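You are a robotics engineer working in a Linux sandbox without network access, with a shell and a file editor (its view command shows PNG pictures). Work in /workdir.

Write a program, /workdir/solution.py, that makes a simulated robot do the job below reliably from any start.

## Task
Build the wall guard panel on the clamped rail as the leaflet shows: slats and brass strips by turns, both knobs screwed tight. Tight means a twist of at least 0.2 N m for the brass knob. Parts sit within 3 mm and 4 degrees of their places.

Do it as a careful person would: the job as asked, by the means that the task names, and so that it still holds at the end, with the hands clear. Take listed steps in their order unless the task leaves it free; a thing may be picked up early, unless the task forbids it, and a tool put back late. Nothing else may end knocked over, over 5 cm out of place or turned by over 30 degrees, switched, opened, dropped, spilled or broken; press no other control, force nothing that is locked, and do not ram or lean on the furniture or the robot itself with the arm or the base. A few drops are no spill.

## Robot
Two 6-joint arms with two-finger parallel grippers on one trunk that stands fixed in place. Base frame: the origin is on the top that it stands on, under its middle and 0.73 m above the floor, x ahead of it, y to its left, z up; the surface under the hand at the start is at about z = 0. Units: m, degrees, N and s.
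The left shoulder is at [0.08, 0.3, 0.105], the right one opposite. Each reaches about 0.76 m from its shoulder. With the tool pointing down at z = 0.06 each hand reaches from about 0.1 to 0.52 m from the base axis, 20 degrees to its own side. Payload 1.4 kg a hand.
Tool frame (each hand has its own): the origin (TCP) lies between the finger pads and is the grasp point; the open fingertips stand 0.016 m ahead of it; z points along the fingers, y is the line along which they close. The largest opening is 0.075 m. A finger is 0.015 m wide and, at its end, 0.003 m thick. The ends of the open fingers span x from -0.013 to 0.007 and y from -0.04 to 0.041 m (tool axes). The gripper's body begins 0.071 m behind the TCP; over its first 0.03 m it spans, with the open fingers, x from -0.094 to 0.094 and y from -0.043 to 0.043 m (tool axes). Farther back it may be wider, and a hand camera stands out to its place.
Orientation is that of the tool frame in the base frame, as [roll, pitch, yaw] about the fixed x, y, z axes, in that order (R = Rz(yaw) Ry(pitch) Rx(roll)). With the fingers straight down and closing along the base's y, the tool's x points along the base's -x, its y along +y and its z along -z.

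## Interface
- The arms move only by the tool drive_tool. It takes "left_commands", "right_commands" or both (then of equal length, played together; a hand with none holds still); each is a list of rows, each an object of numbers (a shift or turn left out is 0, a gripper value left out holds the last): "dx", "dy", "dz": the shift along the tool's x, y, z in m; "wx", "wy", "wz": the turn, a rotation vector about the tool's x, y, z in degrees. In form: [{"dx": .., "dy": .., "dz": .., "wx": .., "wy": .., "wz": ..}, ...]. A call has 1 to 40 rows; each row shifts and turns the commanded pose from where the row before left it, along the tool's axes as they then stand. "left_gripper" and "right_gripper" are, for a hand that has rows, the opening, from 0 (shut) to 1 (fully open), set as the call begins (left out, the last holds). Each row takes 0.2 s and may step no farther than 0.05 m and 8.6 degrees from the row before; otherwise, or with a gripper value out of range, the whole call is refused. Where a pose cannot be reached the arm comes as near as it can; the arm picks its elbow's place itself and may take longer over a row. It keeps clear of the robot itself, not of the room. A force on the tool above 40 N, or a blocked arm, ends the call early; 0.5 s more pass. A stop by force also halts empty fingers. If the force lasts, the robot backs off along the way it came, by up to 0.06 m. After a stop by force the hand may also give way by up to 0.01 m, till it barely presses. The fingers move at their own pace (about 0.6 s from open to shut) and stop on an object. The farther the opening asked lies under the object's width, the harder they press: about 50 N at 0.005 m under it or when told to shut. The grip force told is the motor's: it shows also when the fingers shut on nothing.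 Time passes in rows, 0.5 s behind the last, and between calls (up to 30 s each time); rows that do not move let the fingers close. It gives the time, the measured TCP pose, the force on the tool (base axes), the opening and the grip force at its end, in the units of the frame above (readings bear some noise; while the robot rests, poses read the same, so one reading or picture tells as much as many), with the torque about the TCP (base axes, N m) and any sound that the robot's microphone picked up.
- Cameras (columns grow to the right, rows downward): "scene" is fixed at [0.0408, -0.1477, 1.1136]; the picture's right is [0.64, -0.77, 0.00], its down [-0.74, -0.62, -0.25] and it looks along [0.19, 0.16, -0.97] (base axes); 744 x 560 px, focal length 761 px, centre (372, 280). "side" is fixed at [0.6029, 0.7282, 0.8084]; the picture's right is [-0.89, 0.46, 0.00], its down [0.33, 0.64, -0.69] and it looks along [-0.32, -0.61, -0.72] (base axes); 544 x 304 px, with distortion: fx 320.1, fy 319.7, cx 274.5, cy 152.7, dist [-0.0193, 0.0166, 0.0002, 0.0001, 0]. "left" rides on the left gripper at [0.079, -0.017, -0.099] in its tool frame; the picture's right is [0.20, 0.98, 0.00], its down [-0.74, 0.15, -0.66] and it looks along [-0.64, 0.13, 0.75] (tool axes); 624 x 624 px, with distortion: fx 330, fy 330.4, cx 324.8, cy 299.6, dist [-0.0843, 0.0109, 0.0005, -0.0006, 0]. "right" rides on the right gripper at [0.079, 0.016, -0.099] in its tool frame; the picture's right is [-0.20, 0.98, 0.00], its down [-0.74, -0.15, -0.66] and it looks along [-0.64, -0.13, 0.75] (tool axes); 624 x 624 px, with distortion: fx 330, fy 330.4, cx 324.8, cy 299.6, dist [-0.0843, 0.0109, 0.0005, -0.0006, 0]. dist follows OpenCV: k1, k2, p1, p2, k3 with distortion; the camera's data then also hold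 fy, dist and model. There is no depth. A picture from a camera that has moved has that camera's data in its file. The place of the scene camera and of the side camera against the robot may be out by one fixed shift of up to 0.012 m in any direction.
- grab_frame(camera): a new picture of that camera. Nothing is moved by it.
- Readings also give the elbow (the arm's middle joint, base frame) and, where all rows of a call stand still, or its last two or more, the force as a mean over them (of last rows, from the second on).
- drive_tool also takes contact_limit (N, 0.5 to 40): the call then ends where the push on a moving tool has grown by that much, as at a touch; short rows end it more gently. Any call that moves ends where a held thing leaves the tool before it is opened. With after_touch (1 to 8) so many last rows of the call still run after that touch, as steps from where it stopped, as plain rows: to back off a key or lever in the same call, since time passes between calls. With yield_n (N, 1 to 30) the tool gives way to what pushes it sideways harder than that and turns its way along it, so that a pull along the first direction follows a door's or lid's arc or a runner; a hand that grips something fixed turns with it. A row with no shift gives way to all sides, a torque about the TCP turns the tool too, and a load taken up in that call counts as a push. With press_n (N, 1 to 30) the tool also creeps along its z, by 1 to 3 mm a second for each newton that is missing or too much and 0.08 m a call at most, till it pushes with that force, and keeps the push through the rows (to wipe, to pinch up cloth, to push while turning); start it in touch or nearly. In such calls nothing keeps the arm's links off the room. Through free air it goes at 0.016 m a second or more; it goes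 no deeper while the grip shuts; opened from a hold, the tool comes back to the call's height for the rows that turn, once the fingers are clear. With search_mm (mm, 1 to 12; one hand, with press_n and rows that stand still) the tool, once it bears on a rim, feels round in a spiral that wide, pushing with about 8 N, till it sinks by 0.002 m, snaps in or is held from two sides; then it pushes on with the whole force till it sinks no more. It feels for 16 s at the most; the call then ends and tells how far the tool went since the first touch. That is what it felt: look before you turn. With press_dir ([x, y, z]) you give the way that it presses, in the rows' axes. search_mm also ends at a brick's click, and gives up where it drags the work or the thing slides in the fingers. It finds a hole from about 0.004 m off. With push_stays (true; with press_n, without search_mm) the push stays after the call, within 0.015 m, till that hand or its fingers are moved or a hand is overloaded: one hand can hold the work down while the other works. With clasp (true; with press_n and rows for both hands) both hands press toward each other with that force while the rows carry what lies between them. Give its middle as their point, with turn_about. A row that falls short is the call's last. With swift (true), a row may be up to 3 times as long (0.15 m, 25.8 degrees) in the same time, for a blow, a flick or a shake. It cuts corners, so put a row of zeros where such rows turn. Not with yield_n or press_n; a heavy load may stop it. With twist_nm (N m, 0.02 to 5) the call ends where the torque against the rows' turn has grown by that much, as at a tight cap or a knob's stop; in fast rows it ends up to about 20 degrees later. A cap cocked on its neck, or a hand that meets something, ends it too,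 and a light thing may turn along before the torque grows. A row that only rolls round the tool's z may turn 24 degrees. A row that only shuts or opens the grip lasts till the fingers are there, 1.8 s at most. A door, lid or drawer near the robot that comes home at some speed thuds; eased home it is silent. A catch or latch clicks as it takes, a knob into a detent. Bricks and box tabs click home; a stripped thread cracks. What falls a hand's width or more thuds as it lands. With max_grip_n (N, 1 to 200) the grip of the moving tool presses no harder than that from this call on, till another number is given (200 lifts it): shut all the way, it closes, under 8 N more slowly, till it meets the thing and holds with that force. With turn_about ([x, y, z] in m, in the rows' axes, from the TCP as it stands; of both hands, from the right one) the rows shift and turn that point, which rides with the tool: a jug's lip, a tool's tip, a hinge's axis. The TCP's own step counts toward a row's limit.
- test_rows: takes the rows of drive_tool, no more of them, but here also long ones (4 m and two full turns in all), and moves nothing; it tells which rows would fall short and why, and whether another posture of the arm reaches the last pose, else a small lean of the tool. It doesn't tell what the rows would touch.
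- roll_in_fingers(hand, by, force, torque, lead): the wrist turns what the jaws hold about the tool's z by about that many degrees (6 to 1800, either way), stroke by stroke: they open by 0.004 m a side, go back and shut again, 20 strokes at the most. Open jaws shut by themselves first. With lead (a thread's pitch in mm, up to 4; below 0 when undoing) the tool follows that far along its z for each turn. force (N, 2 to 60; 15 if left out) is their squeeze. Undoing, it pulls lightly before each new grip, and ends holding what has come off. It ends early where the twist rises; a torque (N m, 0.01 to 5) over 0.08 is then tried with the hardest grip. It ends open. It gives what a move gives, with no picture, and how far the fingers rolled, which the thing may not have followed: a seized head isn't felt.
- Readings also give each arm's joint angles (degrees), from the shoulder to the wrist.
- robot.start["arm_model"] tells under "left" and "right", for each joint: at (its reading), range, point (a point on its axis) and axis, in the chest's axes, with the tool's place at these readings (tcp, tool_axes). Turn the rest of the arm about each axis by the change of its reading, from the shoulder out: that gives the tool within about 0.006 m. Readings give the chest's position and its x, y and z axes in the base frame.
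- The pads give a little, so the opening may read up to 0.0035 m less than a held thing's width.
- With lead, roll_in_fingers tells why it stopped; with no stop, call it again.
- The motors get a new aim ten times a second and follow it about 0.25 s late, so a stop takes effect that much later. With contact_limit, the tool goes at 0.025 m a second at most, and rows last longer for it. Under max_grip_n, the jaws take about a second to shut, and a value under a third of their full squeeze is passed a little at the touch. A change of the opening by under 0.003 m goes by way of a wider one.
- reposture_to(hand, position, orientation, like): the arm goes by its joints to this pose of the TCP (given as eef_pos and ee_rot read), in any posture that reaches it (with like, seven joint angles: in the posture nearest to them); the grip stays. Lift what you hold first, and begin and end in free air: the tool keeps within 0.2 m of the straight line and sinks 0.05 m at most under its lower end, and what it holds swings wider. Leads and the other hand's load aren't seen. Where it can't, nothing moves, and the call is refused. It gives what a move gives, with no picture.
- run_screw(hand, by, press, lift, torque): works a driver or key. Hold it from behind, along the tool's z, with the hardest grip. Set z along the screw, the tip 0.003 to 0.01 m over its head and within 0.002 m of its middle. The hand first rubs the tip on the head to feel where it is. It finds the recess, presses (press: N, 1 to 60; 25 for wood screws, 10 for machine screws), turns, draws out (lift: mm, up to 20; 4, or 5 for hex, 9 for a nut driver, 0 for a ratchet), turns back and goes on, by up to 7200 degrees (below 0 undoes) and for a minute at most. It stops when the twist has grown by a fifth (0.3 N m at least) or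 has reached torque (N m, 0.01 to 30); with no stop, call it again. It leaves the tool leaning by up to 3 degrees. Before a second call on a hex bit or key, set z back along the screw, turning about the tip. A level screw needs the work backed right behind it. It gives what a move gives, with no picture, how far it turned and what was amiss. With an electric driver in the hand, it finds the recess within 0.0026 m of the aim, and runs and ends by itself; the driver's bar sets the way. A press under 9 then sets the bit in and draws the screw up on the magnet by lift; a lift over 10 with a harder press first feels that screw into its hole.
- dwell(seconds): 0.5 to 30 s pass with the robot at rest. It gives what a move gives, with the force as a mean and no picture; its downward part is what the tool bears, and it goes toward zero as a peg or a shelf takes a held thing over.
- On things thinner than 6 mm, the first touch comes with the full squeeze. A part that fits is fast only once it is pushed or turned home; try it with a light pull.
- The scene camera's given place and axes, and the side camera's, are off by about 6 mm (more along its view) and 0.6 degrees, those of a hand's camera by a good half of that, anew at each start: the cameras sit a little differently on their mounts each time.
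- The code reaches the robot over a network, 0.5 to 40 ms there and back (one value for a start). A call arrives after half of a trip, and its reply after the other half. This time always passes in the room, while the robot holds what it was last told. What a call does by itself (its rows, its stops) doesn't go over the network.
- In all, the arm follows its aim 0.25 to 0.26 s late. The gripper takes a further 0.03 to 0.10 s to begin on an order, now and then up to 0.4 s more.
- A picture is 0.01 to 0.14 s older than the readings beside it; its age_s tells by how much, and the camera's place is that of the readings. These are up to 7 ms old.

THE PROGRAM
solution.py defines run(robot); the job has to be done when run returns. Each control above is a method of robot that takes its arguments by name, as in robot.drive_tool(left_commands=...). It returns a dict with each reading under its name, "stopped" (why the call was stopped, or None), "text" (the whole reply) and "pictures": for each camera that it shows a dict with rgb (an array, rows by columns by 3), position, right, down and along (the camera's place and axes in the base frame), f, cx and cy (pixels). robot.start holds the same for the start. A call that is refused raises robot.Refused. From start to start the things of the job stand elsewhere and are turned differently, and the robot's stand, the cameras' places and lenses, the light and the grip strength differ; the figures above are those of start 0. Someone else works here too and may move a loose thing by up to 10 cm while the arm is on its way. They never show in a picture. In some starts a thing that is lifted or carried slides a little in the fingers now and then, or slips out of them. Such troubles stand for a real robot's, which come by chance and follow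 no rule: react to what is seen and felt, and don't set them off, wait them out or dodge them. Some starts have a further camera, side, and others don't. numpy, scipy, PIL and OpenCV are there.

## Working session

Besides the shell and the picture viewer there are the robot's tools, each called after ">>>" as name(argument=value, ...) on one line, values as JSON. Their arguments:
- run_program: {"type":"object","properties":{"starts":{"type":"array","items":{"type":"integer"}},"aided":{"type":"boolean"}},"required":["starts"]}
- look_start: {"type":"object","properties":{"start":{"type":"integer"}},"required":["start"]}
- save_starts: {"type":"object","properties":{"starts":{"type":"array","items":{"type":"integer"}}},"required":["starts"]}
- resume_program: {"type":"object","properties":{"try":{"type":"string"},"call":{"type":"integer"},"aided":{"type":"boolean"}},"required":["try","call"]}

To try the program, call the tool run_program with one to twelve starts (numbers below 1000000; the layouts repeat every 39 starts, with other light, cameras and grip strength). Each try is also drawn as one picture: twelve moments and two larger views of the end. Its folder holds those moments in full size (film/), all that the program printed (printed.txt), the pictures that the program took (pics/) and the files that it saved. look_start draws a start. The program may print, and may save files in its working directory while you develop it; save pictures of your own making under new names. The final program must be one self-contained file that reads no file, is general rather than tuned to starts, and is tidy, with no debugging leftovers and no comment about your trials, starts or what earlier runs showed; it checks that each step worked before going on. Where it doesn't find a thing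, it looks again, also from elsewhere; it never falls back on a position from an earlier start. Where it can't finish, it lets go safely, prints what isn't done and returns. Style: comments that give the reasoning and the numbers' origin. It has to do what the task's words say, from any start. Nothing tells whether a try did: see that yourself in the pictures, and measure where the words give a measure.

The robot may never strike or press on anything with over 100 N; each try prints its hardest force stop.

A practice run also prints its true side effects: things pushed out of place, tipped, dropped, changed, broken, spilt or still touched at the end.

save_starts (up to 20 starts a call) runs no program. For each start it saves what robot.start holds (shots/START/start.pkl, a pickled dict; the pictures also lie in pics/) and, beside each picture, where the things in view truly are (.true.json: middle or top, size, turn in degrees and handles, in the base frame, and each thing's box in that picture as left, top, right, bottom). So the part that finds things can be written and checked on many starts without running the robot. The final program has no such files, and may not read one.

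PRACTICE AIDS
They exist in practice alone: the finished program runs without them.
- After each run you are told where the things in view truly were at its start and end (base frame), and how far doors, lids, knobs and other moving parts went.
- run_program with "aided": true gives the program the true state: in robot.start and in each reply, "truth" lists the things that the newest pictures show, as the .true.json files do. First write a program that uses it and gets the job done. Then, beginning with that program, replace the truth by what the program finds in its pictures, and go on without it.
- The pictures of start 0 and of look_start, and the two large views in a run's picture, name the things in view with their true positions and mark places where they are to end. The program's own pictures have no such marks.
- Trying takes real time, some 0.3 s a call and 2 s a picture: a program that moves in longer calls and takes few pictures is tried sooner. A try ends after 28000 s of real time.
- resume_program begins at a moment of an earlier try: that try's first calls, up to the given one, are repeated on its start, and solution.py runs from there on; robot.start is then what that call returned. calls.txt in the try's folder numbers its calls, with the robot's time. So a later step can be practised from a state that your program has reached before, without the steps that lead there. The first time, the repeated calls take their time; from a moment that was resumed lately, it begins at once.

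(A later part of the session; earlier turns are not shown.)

```bash
cd /workdir; cat > tmp/list.py <<'E'
import json,glob,sys
for s in range(40):
    T={}
    for f in sorted(glob.glob(f'shots/{s}/pics/*.true.json')):
        for t in json.load(open(f))['things']:
            T[(t['name'],tuple(t['centre']))]=t
    print('==',s,'side' if glob.glob(f'shots/{s}/pics/*side.png') else '', len(T))
    for nm in ['grooved stile','top rail','brass knob']:
        print('  ',nm,' | '.join(f"{t['centre']} y{t['yaw']} t{t['tilt']}" for k,t in T.items() if k[0]==nm))
E
python3 tmp/list.py
```

```text
== 0 side 16
   grooved stile [0.315, 0.181, 0.076] y-32.0 t0 | [0.43, 0.036, 0.076] y71.0 t0
   top rail [0.148, 0.12, 0.009] y-85.0 t0
   brass knob [0.323, 0.109, 0.012] y119.0 t9 | [0.315, -0.077, 0.01] y-34.0 t0
== 1 side 16
   grooved stile [0.382, -0.025, 0.076] y171.0 t0 | [0.211, -0.321, 0.076] y94.0 t0
   top rail [0.151, -0.013, 0.009] y-103.0 t0
   brass knob [0.285, 0.002, 0.014] y-17.0 t22 | [0.306, -0.045, 0.016] y88.0 t0
== 2 side 16
   grooved stile [0.241, 0.053, 0.076] y34.0 t0 | [0.5, -0.06, 0.076] y-118.0 t0
   top rail [0.172, 0.077, 0.009] y87.0 t0
   brass knob [0.299, -0.002, 0.016] y-18.0 t0 | [0.284, -0.101, 0.014] y-173.0 t19
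== 3 side 16
   grooved stile [0.377, -0.033, 0.076] y-8.0 t0 | [0.527, 0.072, 0.055] y99.0 t59
   top rail [0.174, 0.055, 0.009] y-115.0 t0
   brass knob [0.473, -0.042, 0.01] y-139.0 t0 | [0.312, -0.077, 0.016] y-35.0 t0
== 4 side 16
   grooved stile [0.145, 0.05, 0.028] y177.0 t96 | [0.502, -0.13, 0.076] y51.0 t0
   top rail [0.195, -0.076, 0.009] y-93.0 t0
   brass knob [0.358, 0.055, 0.01] y-31.0 t0 | [0.358, -0.024, 0.01] y39.0 t0
== 5 side 16
   grooved stile [0.306, 0.07, 0.082] y-40.0 t0 | [0.319, -0.069, 0.082] y54.0 t0
   top rail [0.145, -0.018, 0.009] y-73.0 t0
   brass knob [0.326, 0.006, 0.016] y-13.0 t0 | [0.373, -0.025, 0.01] y-7.0 t0
== 6 side 16
   grooved stile [0.479, 0.088, 0.056] y-84.0 t58 | [0.209, 0.265, 0.076] y89.0 t0
   top rail [0.132, -0.019, 0.009] y-107.0 t0
   brass knob [0.311, 0.098, 0.01] y-57.0 t0 | [0.284, -0.024, 0.014] y-90.0 t23
== 7 side 16
   grooved stile [0.221, 0.19, 0.076] y-151.0 t0 | [0.474, -0.083, 0.032] y73.0 t103
   top rail [0.144, -0.009, 0.009] y-115.0 t0
   brass knob [0.306, 0.0, 0.016] y91.0 t0 | [0.31, -0.045, 0.016] y90.0 t0
== 8 side 16
   grooved stile [0.51, 0.087, 0.076] y16.0 t0 | [0.525, 0.003, 0.076] y-161.0 t0
   top rail [0.189, -0.005, 0.009] y-74.0 t0
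   brass knob [0.389, 0.024, 0.01] y-42.0 t0 | [0.323, 0.03, 0.016] y-58.0 t0
== 9 side 16
   grooved stile [0.438, -0.077, 0.076] y-174.0 t0 | [0.44, 0.181, 0.076] y-9.0 t0
   top rail [0.196, 0.003, 0.009] y-91.0 t0
   brass knob [0.315, 0.01, 0.01] y19.0 t0 | [0.254, -0.014, 0.016] y-105.0 t0
== 10 side 16
   grooved stile [0.33, 0.067, 0.076] y-51.0 t0 | [0.456, -0.048, 0.076] y-71.0 t0
   top rail [0.156, 0.017, 0.009] y-86.0 t0
   brass knob [0.25, 0.042, 0.016] y-19.0 t0 | [0.308, 0.009, 0.01] y3.0 t0
== 11 side 16
   grooved stile [0.454, 0.134, 0.076] y-110.0 t0 | [0.425, 0.034, 0.076] y-140.0 t0
   top rail [0.111, -0.042, 0.009] y-93.0 t0
   brass knob [0.175, 0.03, 0.01] y-8.0 t0 | [0.311, 0.049, 0.01] y-76.0 t0
== 12 side 16
   grooved stile [0.503, -0.005, 0.076] y140.0 t0 | [0.191, -0.13, 0.076] y56.0 t0
   top rail [0.123, 0.001, 0.009] y86.0 t0
   brass knob [0.315, 0.019, 0.016] y-125.0 t0 | [0.308, -0.04, 0.016] y87.0 t0
== 13 side 16
   grooved stile [0.512, 0.016, 0.076] y139.0 t0 | [0.26, -0.088, 0.076] y-77.0 t0
   top rail [0.196, 0.035, 0.009] y-93.0 t0
   brass knob [0.273, 0.161, 0.01] y38.0 t0 | [0.31, -0.071, 0.016] y82.0 t0
== 14 side 16
   grooved stile [0.266, -0.002, 0.076] y170.0 t0 | [0.395, 0.002, 0.076] y-81.0 t0
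   top rail [0.082, 0.088, 0.009] y88.0 t0
   brass knob [0.261, 0.057, 0.01] y91.0 t0 | [0.2, -0.032, 0.016] y-135.0 t0
== 15 side 16
   grooved stile [0.297, 0.024, 0.082] y-127.0 t0 | [0.331, -0.169, 0.076] y146.0 t0
   top rail [0.2, -0.119, 0.009] y-87.0 t0
   brass knob [0.37, 0.116, 0.01] y13.0 t0 | [0.355, -0.009, 0.01] y-59.0 t0
== 16 side 16
   grooved stile [0.365, 0.119, 0.076] y-12.0 t0 | [0.217, -0.292, 0.076] y-80.0 t0
   top rail [0.183, -0.061, 0.009] y-103.0 t0
   brass knob [0.354, -0.025, 0.01] y124.0 t0 | [0.381, -0.096, 0.012] y-130.0 t11
== 17 side 16
   grooved stile [0.47, -0.071, 0.076] y167.0 t0 | [0.493, -0.493, 0.076] y-84.0 t0
   top rail [0.221, -0.067, 0.009] y-85.0 t0
   brass knob [0.371, 0.067, 0.01] y74.0 t0 | [0.362, -0.102, 0.01] y114.0 t0
== 18 side 16
   grooved stile [0.315, 0.179, 0.076] y-8.0 t0 | [0.127, 0.17, 0.076] y-112.0 t0
   top rail [0.131, -0.03, 0.009] y105.0 t0
   brass knob [0.316, 0.03, 0.01] y103.0 t0 | [0.33, -0.08, 0.01] y17.0 t0
== 19 side 16
   grooved stile [0.422, -0.147, 0.076] y91.0 t0 | [0.405, -0.041, 0.076] y-60.0 t0
   top rail [0.084, -0.049, 0.009] y-89.0 t0
   brass knob [0.186, 0.02, 0.014] y127.0 t25 | [0.186, -0.068, 0.014] y-16.0 t25
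== 20 side 16
   grooved stile [0.187, 0.182, 0.076] y-144.0 t0 | [0.272, -0.088, 0.082] y-52.0 t0
   top rail [0.151, -0.195, 0.009] y-91.0 t0
   brass knob [0.328, -0.172, 0.01] y94.0 t0 | [0.253, -0.219, 0.016] y-55.0 t0
== 21 side 16
   grooved stile [0.278, -0.02, 0.038] y98.0 t95 | [0.137, 0.023, 0.076] y144.0 t0
   top rail [0.239, 0.031, 0.009] y-89.0 t0
   brass knob [0.306, 0.062, 0.016] y121.0 t0
== 22 side 16
   grooved stile [0.287, -0.165, 0.076] y72.0 t0 | [0.436, -0.019, 0.076] y13.0 t0
   top rail [0.152, 0.081, 0.009] y-108.0 t0
   brass knob [0.264, -0.027, 0.016] y90.0 t0 | [0.329, -0.031, 0.01] y-74.0 t0
== 23 side 16
   grooved stile [0.334, 0.193, 0.076] y133.0 t0 | [0.437, 0.021, 0.076] y-143.0 t0
   top rail [0.148, -0.066, 0.009] y100.0 t0
   brass knob [0.287, 0.045, 0.013] y-19.0 t18 | [0.246, -0.047, 0.016] y75.0 t0
== 24 side 16
   grooved stile [0.053, 0.075, 0.076] y56.0 t0 | [0.395, 0.04, 0.076] y-18.0 t0
   top rail [0.144, -0.019, 0.009] y-88.0 t0
   brass knob [0.271, 0.081, 0.01] y10.0 t0 | [0.26, -0.072, 0.01] y-7.0 t0
== 25 side 16
   grooved stile [0.128, 0.122, 0.076] y14.0 t0 | [0.142, -0.013, 0.076] y177.0 t0
   top rail [0.24, 0.124, 0.009] y89.0 t0
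   brass knob [0.312, 0.064, 0.016] y92.0 t0 | [0.309, 0.007, 0.016] y97.0 t0
== 26 side 16
   grooved stile [0.44, -0.047, 0.076] y-5.0 t0 | [0.133, -0.19, 0.076] y178.0 t0
   top rail [0.151, 0.014, 0.009] y-85.0 t0
   brass knob [0.234, 0.083, 0.014] y-124.0 t20 | [0.31, 0.046, 0.01] y-93.0 t0
== 27 side 16
   grooved stile [0.508, 0.027, 0.076] y-76.0 t0 | [0.228, -0.105, 0.076] y113.0 t0
   top rail [0.153, -0.013, 0.009] y-91.0 t0
   brass knob [0.245, 0.084, 0.01] y75.0 t0 | [0.286, -0.031, 0.014] y79.0 t25
== 28 side 16
   grooved stile [0.494, 0.019, 0.076] y-70.0 t0 | [0.233, -0.407, 0.076] y-149.0 t0
   top rail [0.195, -0.113, 0.009] y-85.0 t0
   brass knob [0.37, -0.117, 0.01] y-15.0 t0 | [0.336, -0.215, 0.014] y-4.0 t20
== 29 side 16
   grooved stile [0.128, 0.141, 0.076] y135.0 t0 | [0.375, -0.427, 0.076] y-14.0 t0
   top rail [0.206, -0.103, 0.009] y-81.0 t0
   brass knob [0.339, 0.082, 0.013] y-156.0 t16 | [0.321, -0.028, 0.016] y160.0 t0
== 30 side 16
   grooved stile [0.068, 0.142, 0.076] y28.0 t0 | [0.172, -0.169, 0.076] y18.0 t0
   top rail [0.18, 0.131, 0.009] y-96.0 t0
   brass knob [0.3, 0.154, 0.01] y-153.0 t0 | [0.316, 0.035, 0.01] y82.0 t0
== 31 side 16
   grooved stile [0.341, 0.444, 0.076] y60.0 t0 | [0.225, 0.132, 0.076] y16.0 t0
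   top rail [0.157, 0.059, 0.009] y-85.0 t0
   brass knob [0.222, 0.009, 0.01] y159.0 t0 | [0.339, 0.061, 0.013] y-49.0 t17
== 32 side 16
   grooved stile [0.491, -0.061, 0.076] y-109.0 t0 | [0.381, 0.152, 0.076] y130.0 t0
   top rail [0.189, 0.029, 0.009] y-80.0 t0
   brass knob [0.472, 0.122, 0.012] y125.0 t10 | [0.363, 0.014, 0.01] y-166.0 t0
== 33 side 16
   grooved stile [0.39, 0.056, 0.034] y-139.0 t78 | [0.322, 0.043, 0.082] y151.0 t0
   top rail [0.219, -0.024, 0.009] y87.0 t0
   brass knob [0.364, -0.01, 0.01] y9.0 t0 | [0.309, -0.013, 0.016] y80.0 t0
== 34 side 16
   grooved stile [0.476, 0.435, 0.076] y158.0 t0 | [0.516, -0.077, 0.076] y-33.0 t0
   top rail [0.141, -0.001, 0.009] y-83.0 t0
   brass knob [0.223, -0.031, 0.01] y53.0 t0 | [0.339, -0.008, 0.013] y21.0 t17
== 35 side 16
   grooved stile [0.509, 0.143, 0.076] y-87.0 t0 | [0.412, 0.153, 0.076] y-172.0 t0
   top rail [0.212, -0.091, 0.009] y-88.0 t0
   brass knob [0.366, 0.07, 0.01] y26.0 t0 | [0.362, -0.026, 0.01] y166.0 t0
== 36 side 16
   grooved stile [0.114, -0.14, 0.076] y25.0 t0 | [0.175, -0.211, 0.076] y133.0 t0
   top rail [0.194, 0.032, 0.009] y90.0 t0
   brass knob [0.307, 0.013, 0.01] y-162.0 t0 | [0.443, 0.022, 0.01] y136.0 t0
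== 37 side 16
   grooved stile [0.177, 0.012, 0.076] y100.0 t0 | [0.367, 0.112, 0.076] y168.0 t0
   top rail [0.23, -0.015, 0.009] y-90.0 t0
   brass knob [0.283, 0.068, 0.014] y58.0 t18 | [0.359, -0.019, 0.01] y72.0 t0
== 38 side 16
   grooved stile [0.468, 0.018, 0.076] y106.0 t0 | [0.354, -0.162, 0.076] y90.0 t0
   top rail [0.237, 0.034, 0.009] y-85.0 t0
   brass knob [0.465, 0.089, 0.01] y175.0 t0 | [0.304, 0.009, 0.016] y9.0 t0
== 39 side 16
   grooved stile [0.315, 0.181, 0.076] y-32.0 t0 | [0.43, 0.036, 0.076] y71.0 t0
   top rail [0.148, 0.12, 0.009] y-85.0 t0
   brass knob [0.323, 0.109, 0.012] y119.0 t9 | [0.315, -0.077, 0.01] y-34.0 t0
```

```bash
cd /workdir; cat > tmp/list2.py <<'E'
import json,glob,sys
for s in range(39):
    T={}
    for f in sorted(glob.glob(f'shots/{s}/pics/*.true.json')):
        for t in json.load(open(f))['things']:
            T[(t['name'],tuple(t['centre']))]=t
    print('==',s, {k[0] for k in T}-{'teak slat','brass strip','grooved stile','top rail','brass knob'})
    for nm in ['teak slat','brass strip']:
        L=sorted([t for k,t in T.items() if k[0]==nm],key=lambda t:abs(t['centre'][1]))
        print('  ',' | '.join(f"{t['centre'][0]*1e3:.0f},{t['centre'][1]*1e3:.0f},{t['centre'][2]*1e3:.0f} y{(t['yaw']+90)%180-90:.0f}"+(f" t{t['tilt']}" if t['tilt'] else '') for t in L))
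E
python3 tmp/list2.py
```

```text
== 0 {'plate nut'}
   355,241,15 y0 | 413,279,15 y-2 t3 | 355,315,15 y0 | 355,352,15 y0 | 406,432,9 y18
   328,-148,6 y-1 | 355,-208,12 y0 | 355,-245,12 y0 | 355,-282,12 y0 | 371,-351,5 y5 t90
== 1 {'plate nut'}
   411,158,9 y9 | 405,228,15 y0 | 405,265,15 y0 | 405,302,15 y0 | 484,418,9 y2
   318,-196,5 y6 t90 | 391,-257,12 y0 | 412,-296,12 y0 | 405,-332,12 y0 | 504,-400,6 y-17
== 2 {'plate nut'}
   381,158,9 y0 | 405,228,15 y0 | 405,265,15 y0 | 405,302,15 y0 | 472,390,9 y-14
   386,-184,6 y-9 | 385,-239,12 y-1 | 419,-295,12 y1 | 405,-332,12 y0 | 308,-415,6 y-24
== 3 {'plate nut'}
   407,162,9 y-4 | 405,228,15 y0 | 405,265,15 y0 | 405,302,15 y0 | 492,422,9 y-1
   377,-190,5 y6 t90 | 380,-239,12 y-1 | 405,-295,12 y0 | 405,-332,12 y0 | 434,-417,6 y25
== 4 {'plate nut'}
   311,140,9 y10 | 405,191,15 y0 | 405,265,15 y0 | 405,339,15 y0 | 382,389,9 y12
   405,-221,12 y0 | 405,-258,12 y0 | 405,-295,12 y0 | 405,-332,12 y0 | 425,-389,6 y0
== 5 {'plate nut'}
   382,161,9 y4 | 405,228,15 y0 | 405,265,15 y0 | 405,302,15 y0 | 333,375,9 y-20
   391,-184,5 y-7 t90 | 405,-258,12 y0 | 405,-295,12 y0 | 405,-369,12 y0 | 468,-426,6 y12
== 6 {'plate nut'}
   355,191,15 y0 | 355,228,15 y0 | 355,265,15 y0 | 355,302,15 y0 | 441,389,9 y-4
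   346,-193,6 y0 | 355,-295,12 y0 | 358,-332,12 y-1 | 355,-369,12 y0 | 352,-429,6 y5
== 7 {'plate nut'}
   401,158,9 y-4 | 405,191,15 y0 | 405,265,15 y0 | 405,302,15 y0 | 430,381,5 y-14 t90
   429,-196,6 y-5 | 405,-258,12 y0 | 405,-295,12 y0 | 415,-358,12 y7 | 478,-412,6 y2
== 8 {'plate nut'}
   400,156,5 y-5 t90 | 405,228,15 y0 | 405,265,15 y0 | 402,319,15 y1 | 472,367,9 y-8
   430,-191,6 y5 | 419,-258,12 y1 | 405,-295,12 y0 | 405,-332,12 y0 | 492,-416,6 y-14
== 9 {'plate nut'}
   355,241,15 y0 | 355,278,15 y0 | 355,315,15 y0 | 378,390,15 y0 | 360,432,9 y0
   357,-143,6 y2 | 355,-208,12 y0 | 355,-245,12 y0 | 355,-319,12 y0 | 451,-368,6 y-8
== 10 {'plate nut'}
   268,210,9 y2 | 355,241,15 y0 | 337,279,15 y0 | 355,352,15 y0 | 351,448,9 y-16
   343,-141,6 y7 | 377,-207,12 y0 | 355,-245,12 y0 | 355,-319,12 y0 | 244,-385,6 y-11
== 11 {'plate nut'}
   342,200,5 y8 t90 | 355,278,15 y0 | 355,315,15 y0 | 355,352,15 y0 | 382,437,9 y-6
   355,-171,12 y0 | 355,-208,12 y0 | 355,-245,12 y0 | 355,-282,12 y0 | 328,-352,6 y3
== 12 {'plate nut'}
   339,147,9 y-4 | 405,191,15 y0 | 405,265,15 y0 | 405,302,15 y0 | 356,394,9 y-17
   338,-199,6 y4 | 405,-258,12 y0 | 405,-295,12 y0 | 405,-332,12 y0 | 339,-423,6 y-12
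== 13 {'plate nut'}
   460,145,9 y-30 | 405,228,15 y0 | 405,265,15 y0 | 405,339,15 y0 | 447,396,9 y0
   383,-180,6 y-6 | 405,-221,12 y0 | 463,-273,12 y-8 t3 | 405,-332,12 y0 | 355,-401,6 y-5
== 14 {'leaflet'}
   290,241,15 y1 | 298,278,15 y1 | 305,315,15 y0 | 305,352,15 y0 | 422,452,9 y1
   305,-171,12 y0 | 305,-208,12 y0 | 305,-245,12 y0 | 305,-319,12 y0 | 367,-364,6 y-5
== 15 {'plate nut'}
   394,163,9 y2 | 405,228,15 y0 | 405,265,15 y0 | 408,311,15 y6 | 436,385,9 y-4
   405,-221,12 y0 | 405,-258,12 y0 | 426,-294,12 y0 | 405,-332,12 y0 | 411,-399,5 y3 t90
== 16 {'plate nut'}
   426,164,9 y0 | 383,209,15 y0 | 416,265,15 y-1 | 405,302,15 y0 | 345,371,5 y8 t90
   405,-221,12 y0 | 405,-258,12 y0 | 405,-295,12 y0 | 413,-333,12 y0 | 403,-444,6 y-6
== 17 {'plate nut'}
   405,141,15 y0 | 405,178,15 y0 | 405,215,15 y0 | 313,271,15 y-1 t3 | 570,359,9 y0
   386,-227,5 y-10 t90 | 405,-308,12 y0 | 405,-345,12 y0 | 405,-382,12 y0 | 428,-426,10 y8 t2
== 18 {'plate nut'}
   355,241,15 y0 | 355,278,15 y0 | 355,315,15 y0 | 355,352,15 y0 | 266,419,5 y3 t90
   355,-171,12 y0 | 351,-207,12 y0 | 355,-245,12 y0 | 355,-282,12 y0 | 417,-368,6 y33
== 19 {'plate nut'}
   311,109,9 y-1 | 305,178,15 y0 | 305,215,15 y0 | 305,252,15 y0 | 297,360,9 y8
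   256,-157,6 y89 | 305,-308,12 y0 | 305,-345,12 y0 | 305,-382,12 y0 | 367,-440,6 y-4
== 20 {'plate nut'}
   300,2,9 y-7 | 355,41,15 y0 | 355,115,15 y0 | 355,152,15 y0 | 355,189,15 y0
   346,-350,6 y-1 | 355,-408,12 y0 | 355,-445,12 y0 | 355,-482,12 y0 | 427,-560,6 y14
== 21 {'plate nut'}
   405,241,15 y0 | 384,277,15 y0 | 405,315,15 y0 | 405,389,15 y0 | 303,439,9 y-10
   405,-171,12 y0 | 405,-208,12 y0 | 405,-245,12 y0 | 421,-326,12 y7 | 471,-378,6 y-6
== 22 {'plate nut'}
   367,158,5 y4 t90 | 355,228,15 y0 | 355,265,15 y0 | 346,301,15 y0 | 412,383,9 y-21
   355,-221,12 y0 | 355,-258,12 y0 | 375,-295,12 y-1 | 355,-332,12 y0 | 356,-393,6 y0
== 23 {'plate nut'}
   355,241,15 y0 | 355,278,15 y0 | 355,315,15 y0 | 336,351,15 y0 | 321,443,9 y10
   416,-143,6 y-9 | 355,-208,12 y0 | 355,-245,12 y0 | 365,-282,12 y1 | 379,-373,6 y24
== 24 {'plate nut'}
   324,203,5 y-5 t90 | 302,279,15 y0 | 305,315,15 y0 | 314,360,15 y-7 | 392,422,9 y-5
   305,-171,12 y0 | 305,-208,12 y0 | 305,-245,12 y0 | 305,-283,12 y0 | 281,-366,6 y-17
== 25 {'plate nut'}
   420,210,9 y0 | 405,278,15 y0 | 412,315,15 y0 | 413,419,9 y-3 | 467,464,9 y-1
   313,-126,6 y-10 | 406,-192,12 y0 | 405,-245,12 y0 | 341,-282,12 y-2 t3 | 514,-371,6 y9
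== 26 {'plate nut'}
   368,203,9 y7 | 373,261,15 y0 | 355,315,15 y0 | 340,353,15 y0 | 355,435,9 y-8
   337,-146,6 y4 | 355,-208,12 y0 | 349,-244,12 y0 | 355,-282,12 y0 | 508,-372,6 y-10
== 27 {'plate nut'}
   420,196,9 y-9 | 405,241,15 y0 | 377,297,15 y-1 | 388,353,15 y0 | 391,428,5 y-7 t90
   386,-146,6 y4 | 405,-208,12 y0 | 405,-245,12 y0 | 414,-300,12 y1 | 326,-370,6 y21
== 28 {'plate nut'}
   405,91,15 y0 | 405,128,15 y0 | 405,165,15 y0 | 405,202,15 y0 | 502,279,9 y-7
   377,-291,6 y5 | 405,-358,12 y0 | 418,-396,12 y0 | 405,-432,12 y0 | 386,-510,6 y-2
== 29 {'plate nut'}
   411,167,9 y3 | 405,228,15 y0 | 405,265,15 y0 | 405,302,15 y0 | 372,376,9 y13
   451,-179,6 y15 | 405,-258,12 y0 | 405,-295,12 y0 | 405,-332,12 y0 | 405,-369,12 y0
== 30 {'plate nut'}
   346,206,9 y0 | 355,278,15 y0 | 355,315,15 y0 | 355,352,15 y0 | 425,447,9 y-1
   355,-171,12 y0 | 355,-208,12 y0 | 355,-245,12 y0 | 362,-283,12 y0 | 325,-359,6 y-2
== 31 {'plate nut'}
   452,190,9 y-18 | 405,278,15 y0 | 405,315,15 y0 | 405,352,15 y0 | 535,416,9 y2
   391,-136,6 y1 | 390,-171,12 y0 | 405,-245,12 y0 | 405,-282,12 y0 | 320,-355,6 y21
== 32 {'plate nut'}
   420,219,9 y-1 | 405,278,15 y0 | 405,315,15 y0 | 405,352,15 y0 | 319,423,9 y-2
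   428,-140,5 y-6 t90 | 405,-208,12 y0 | 405,-245,12 y0 | 417,-344,6 y3 | 447,-382,6 y1
== 33 {'plate nut'}
   405,191,15 y0 | 405,228,15 y0 | 405,265,15 y0 | 405,302,15 y0 | 473,384,9 y5
   428,-192,6 y5 | 414,-239,12 y-1 | 405,-295,12 y0 | 383,-352,12 y0 | 399,-422,6 y-15
== 34 {'plate nut'}
   482,82,9 y-79 | 405,228,15 y0 | 405,265,15 y0 | 417,319,15 y0 | 362,378,9 y-7
   423,-198,6 y2 | 422,-241,12 y0 | 405,-295,12 y0 | 405,-332,12 y0 | 349,-421,6 y12
== 35 {'plate nut'}
   405,191,15 y0 | 405,228,15 y0 | 405,265,15 y0 | 421,321,15 y1 | 440,374,9 y3
   396,-184,6 y-7 | 426,-258,12 y-1 | 380,-296,12 y0 | 405,-332,12 y0 | 346,-423,6 y-12
== 36 {'plate nut'}
   355,241,15 y0 | 355,278,15 y0 | 355,315,15 y0 | 355,352,15 y0 | 365,417,9 y1
   355,-171,12 y0 | 355,-208,12 y0 | 355,-245,12 y0 | 355,-282,12 y0 | 417,-372,6 y18
== 37 {'plate nut'}
   319,162,5 y2 t90 | 405,228,15 y0 | 405,265,15 y0 | 405,339,15 y0 | 321,392,9 y3
   412,-196,5 y0 t90 | 405,-258,12 y0 | 405,-295,12 y0 | 429,-363,12 y-7 | 313,-434,6 y16
== 38 {'plate nut'}
   425,153,9 y-6 | 428,228,15 y0 | 405,265,15 y0 | 402,339,13 y15 t2 | 381,406,9 y2
   405,-221,12 y0 | 405,-258,12 y0 | 405,-295,12 y0 | 405,-332,12 y0 | 466,-402,6 y13
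```

```bash
cd /workdir; cat > tmp/ortho.py <<'E'
import cv2,numpy as np,pickle
def ortho(p,z=0,x0=-0.02,x1=0.62,y0=-0.6,y1=0.6,s=0.002):
    xs=np.arange(x1,x0,-s);ys=np.arange(y1,y0,-s)
    X,Y=np.meshgrid(xs,ys,indexing='ij')
    P=np.stack([X,Y,0*X+z],-1)-p['position']
    u=P@p['right']/(P@p['along'])*p['f']+p['cx'];v=P@p['down']/(P@p['along'])*p['f']+p['cy']
    return cv2.remap(p['rgb'][...,::-1],u.astype('f4'),v.astype('f4'),cv2.INTER_LINEAR)
if __name__=='__main__':
  for g in range(4):
    ims=[]
    for s in range(g*10,g*10+12):
        s=min(s,39)
        d=pickle.load(open(f'shots/{s}/start.pkl','rb'))
        im=ortho(d['pictures']['scene'])
        cv2.putText(im,str(s),(5,25),0,0.9,(0,255,255),2)
        ims.append(im)
    cv2.imwrite(f'tmp/o{g}.png',np.vstack([np.hstack(ims[i:i+3]) for i in range(0,12,3)]))
  for s in range(40):
    d=pickle.load(open(f'shots/{s}/start.pkl','rb'))
    p=d['pictures']; print(s,p['scene']['position'],round(p['scene']['f']),p['side']['position'],p['side']['rgb'].shape,p['left']['f'],d['left_eef_pos'],d['chest position'])
E
python3 tmp/ortho.py
```

```text
0 [ 0.0408 -0.1477  1.1136] 761 [0.6029 0.7282 0.8084] (304, 544, 3) 330.0 [0.398, 0.2962, 0.1095] [-0.0001, 0.0001, 0.105]
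1 [0.2523 0.1414 1.2017] 649 [-0.2662  0.8431  1.0657] (304, 544, 3) 330.0 [0.3982, 0.2968, 0.1041] [-0.0, -0.0001, 0.1052]
2 [ 0.0766 -0.1252  1.1575] 769 [-0.4265  0.7989  0.9557] (304, 544, 3) 330.0 [0.3974, 0.2966, 0.1105] [0.0001, -0.0, 0.1051]
3 [0.0337 0.0822 1.1524] 769 [0.0471 0.8248 1.2121] (304, 544, 3) 330.0 [0.3977, 0.2961, 0.1089] [0.0001, -0.0001, 0.1051]
4 [ 0.0503 -0.0804  1.1411] 769 [-0.3198  0.7756  1.0787] (304, 544, 3) 330.0 [0.3974, 0.2963, 0.11] [-0.0, 0.0001, 0.105]
5 [0.0854 0.1496 1.1717] 695 [-0.2821  0.8461  1.0514] (304, 544, 3) 330.0 [0.3988, 0.2965, 0.1117] [-0.0001, 0.0001, 0.1048]
6 [ 0.2698 -0.085   1.1702] 740 [-0.5485  1.8398  1.0144] (304, 544, 3) 330.0 [0.3971, 0.2964, 0.1265] [-0.0001, 0.0, 0.105]
7 [ 0.0466 -0.0166  1.1968] 701 [0.5422 0.7919 0.7716] (304, 544, 3) 330.0 [0.3058, 0.2968, 0.124] [-0.0001, -0.0, 0.1049]
8 [2.2730e-01 2.0000e-04 1.1785e+00] 769 [-0.1389  0.7057  1.1884] (304, 544, 3) 330.0 [0.3986, 0.2965, 0.1094] [0.0001, -0.0, 0.1049]
9 [-0.0768  0.005   0.6211] 375 [-0.0904  0.7027  1.2612] (304, 544, 3) 330.0 [0.3979, 0.2966, 0.1104] [-0.0001, -0.0, 0.1051]
10 [-0.0314  0.1782  1.112 ] 710 [-0.2066  0.8927  1.0743] (304, 544, 3) 330.0 [0.3978, 0.297, 0.1101] [-0.0001, 0.0001, 0.1051]
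11 [ 0.0454 -0.0365  1.1109] 769 [-0.3617  1.0426  1.3987] (304, 544, 3) 330.0 [0.3953, 0.2968, 0.1137] [0.0, 0.0002, 0.1049]
12 [ 0.038  -0.1942  1.1079] 769 [-0.3087  0.8415  0.9688] (304, 544, 3) 330.0 [0.3983, 0.2968, 0.1111] [0.0, 0.0, 0.1049]
13 [0.1418 0.2417 1.0886] 725 [-0.3631  0.7692  1.5185] (304, 544, 3) 330.0 [0.3982, 0.2961, 0.1067] [0.0001, 0.0, 0.1051]
14 [0.1888 0.0887 1.1812] 622 [-0.1894  1.1513  0.736 ] (304, 544, 3) 330.0 [0.3979, 0.2969, 0.1109] [-0.0001, 0.0001, 0.1051]
15 [0.0559 0.0543 1.1291] 769 [-0.3096  0.6667  1.134 ] (304, 544, 3) 330.0 [0.3971, 0.2967, 0.1097] [0.0002, 0.0001, 0.1052]
16 [0.0824 0.205  1.1004] 769 [-0.4903  0.9936  1.2809] (304, 544, 3) 330.0 [0.3963, 0.2964, 0.1099] [0.0002, -0.0001, 0.1049]
17 [0.2805 0.084  1.1893] 678 [-0.2725  0.945   1.4524] (304, 544, 3) 330.0 [0.3967, 0.2969, 0.1117] [0.0, -0.0001, 0.105]
18 [ 0.3943 -0.0989  1.1848] 622 [-0.5223  1.3983  0.8046] (304, 544, 3) 330.0 [0.3963, 0.2964, 0.11] [-0.0001, -0.0, 0.1049]
19 [-0.1812 -0.2712  1.4446] 769 [0.0628 0.7567 1.2554] (304, 544, 3) 330.0 [0.3969, 0.2971, 0.1096] [-0.0001, -0.0002, 0.1048]
20 [ 0.0369 -0.4984  1.1554] 681 [-0.3311  0.8573  0.9469] (304, 544, 3) 330.0 [0.3978, 0.2962, 0.1136] [0.0, -0.0001, 0.1048]
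21 [-0.0817  0.0059  0.616 ] 284 [0.4942 0.6039 1.0001] (304, 544, 3) 330.0 [0.3947, 0.297, 0.1127] [-0.0, 0.0003, 0.105]
22 [-0.0859 -0.0018  0.6118] 294 [-0.3201  0.8324  1.0223] (304, 544, 3) 330.0 [0.3971, 0.2966, 0.1162] [-0.0001, -0.0001, 0.1049]
23 [0.4597 0.0344 1.1758] 769 [-0.8266  1.8266  0.8075] (304, 544, 3) 330.0 [0.3949, 0.2969, 0.1129] [0.0, -0.0001, 0.1049]
24 [-0.0457 -0.0802  1.201 ] 769 [-0.3965  0.7402  1.2235] (304, 544, 3) 330.0 [0.3972, 0.2968, 0.1093] [0.0001, -0.0, 0.1049]
25 [0.0576 0.0286 1.2554] 664 [-0.343   0.692   0.7868] (304, 544, 3) 330.0 [0.3975, 0.2965, 0.1094] [0.0, -0.0, 0.105]
26 [-0.0909  0.0087  0.608 ] 290 [0.5234 0.7886 0.8249] (304, 544, 3) 330.0 [0.3943, 0.2967, 0.1112] [0.0001, -0.0002, 0.105]
27 [ 0.0746 -0.1688  1.0933] 769 [-0.0736  0.6803  1.2344] (304, 544, 3) 330.0 [0.397, 0.2967, 0.1097] [0.0001, -0.0001, 0.105]
28 [ 0.5211 -0.2251  1.1332] 667 [-0.4109  1.0398  1.1596] (304, 544, 3) 330.0 [0.3979, 0.2967, 0.1205] [0.0001, 0.0001, 0.105]
29 [0.1095 0.0171 1.1584] 592 [-0.601   1.0211  1.2675] (304, 544, 3) 330.0 [0.3968, 0.2966, 0.1096] [0.0001, 0.0001, 0.105]
30 [0.2579 0.0451 1.2359] 572 [-0.3341  0.4679  0.9878] (304, 544, 3) 330.0 [0.3951, 0.2969, 0.1101] [-0.0002, -0.0, 0.1051]
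31 [0.1274 0.2328 1.1202] 549 [-0.5176  0.9781  1.3205] (304, 544, 3) 330.0 [0.3981, 0.2965, 0.1071] [0.0, -0.0001, 0.105]
32 [ 0.3292 -0.3144  1.4719] 769 [0.005 0.85  1.15 ] (304, 544, 3) 330.0 [0.3966, 0.2968, 0.1099] [-0.0, -0.0, 0.1049]
33 [0.0545 0.2217 1.0991] 769 [0.2142 1.0203 0.9831] (304, 544, 3) 330.0 [0.3973, 0.2964, 0.108] [0.0001, -0.0, 0.1051]
34 [0.0956 0.0561 1.1481] 748 [-0.2698  1.272   1.1873] (304, 544, 3) 330.0 [0.3983, 0.2969, 0.1089] [0.0, 0.0, 0.1052]
35 [-0.0024  0.0084  1.0823] 769 [-0.3054  0.7525  1.5543] (304, 544, 3) 330.0 [0.3981, 0.2965, 0.11] [-0.0001, 0.0001, 0.1051]
36 [-0.0522 -0.1534  1.1944] 691 [-0.2963  0.6725  1.3069] (304, 544, 3) 330.0 [0.398, 0.2964, 0.1114] [-0.0001, -0.0001, 0.1052]
37 [ 0.3086 -0.1582  1.5213] 769 [-0.3053  1.5232  0.6224] (304, 544, 3) 330.0 [0.3975, 0.2967, 0.1234] [-0.0001, 0.0001, 0.1049]
38 [0.1727 0.2276 1.4953] 769 [-0.0906  0.7784  1.1602] (304, 544, 3) 330.0 [0.3976, 0.2963, 0.1029] [0.0001, 0.0001, 0.1049]
39 [-0.0407  0.0034  1.1074] 769 [-0.4609  0.851   1.5143] (304, 544, 3) 330.0 [0.3977, 0.296, 0.1092] [0.0002, -0.0, 0.1051]
```

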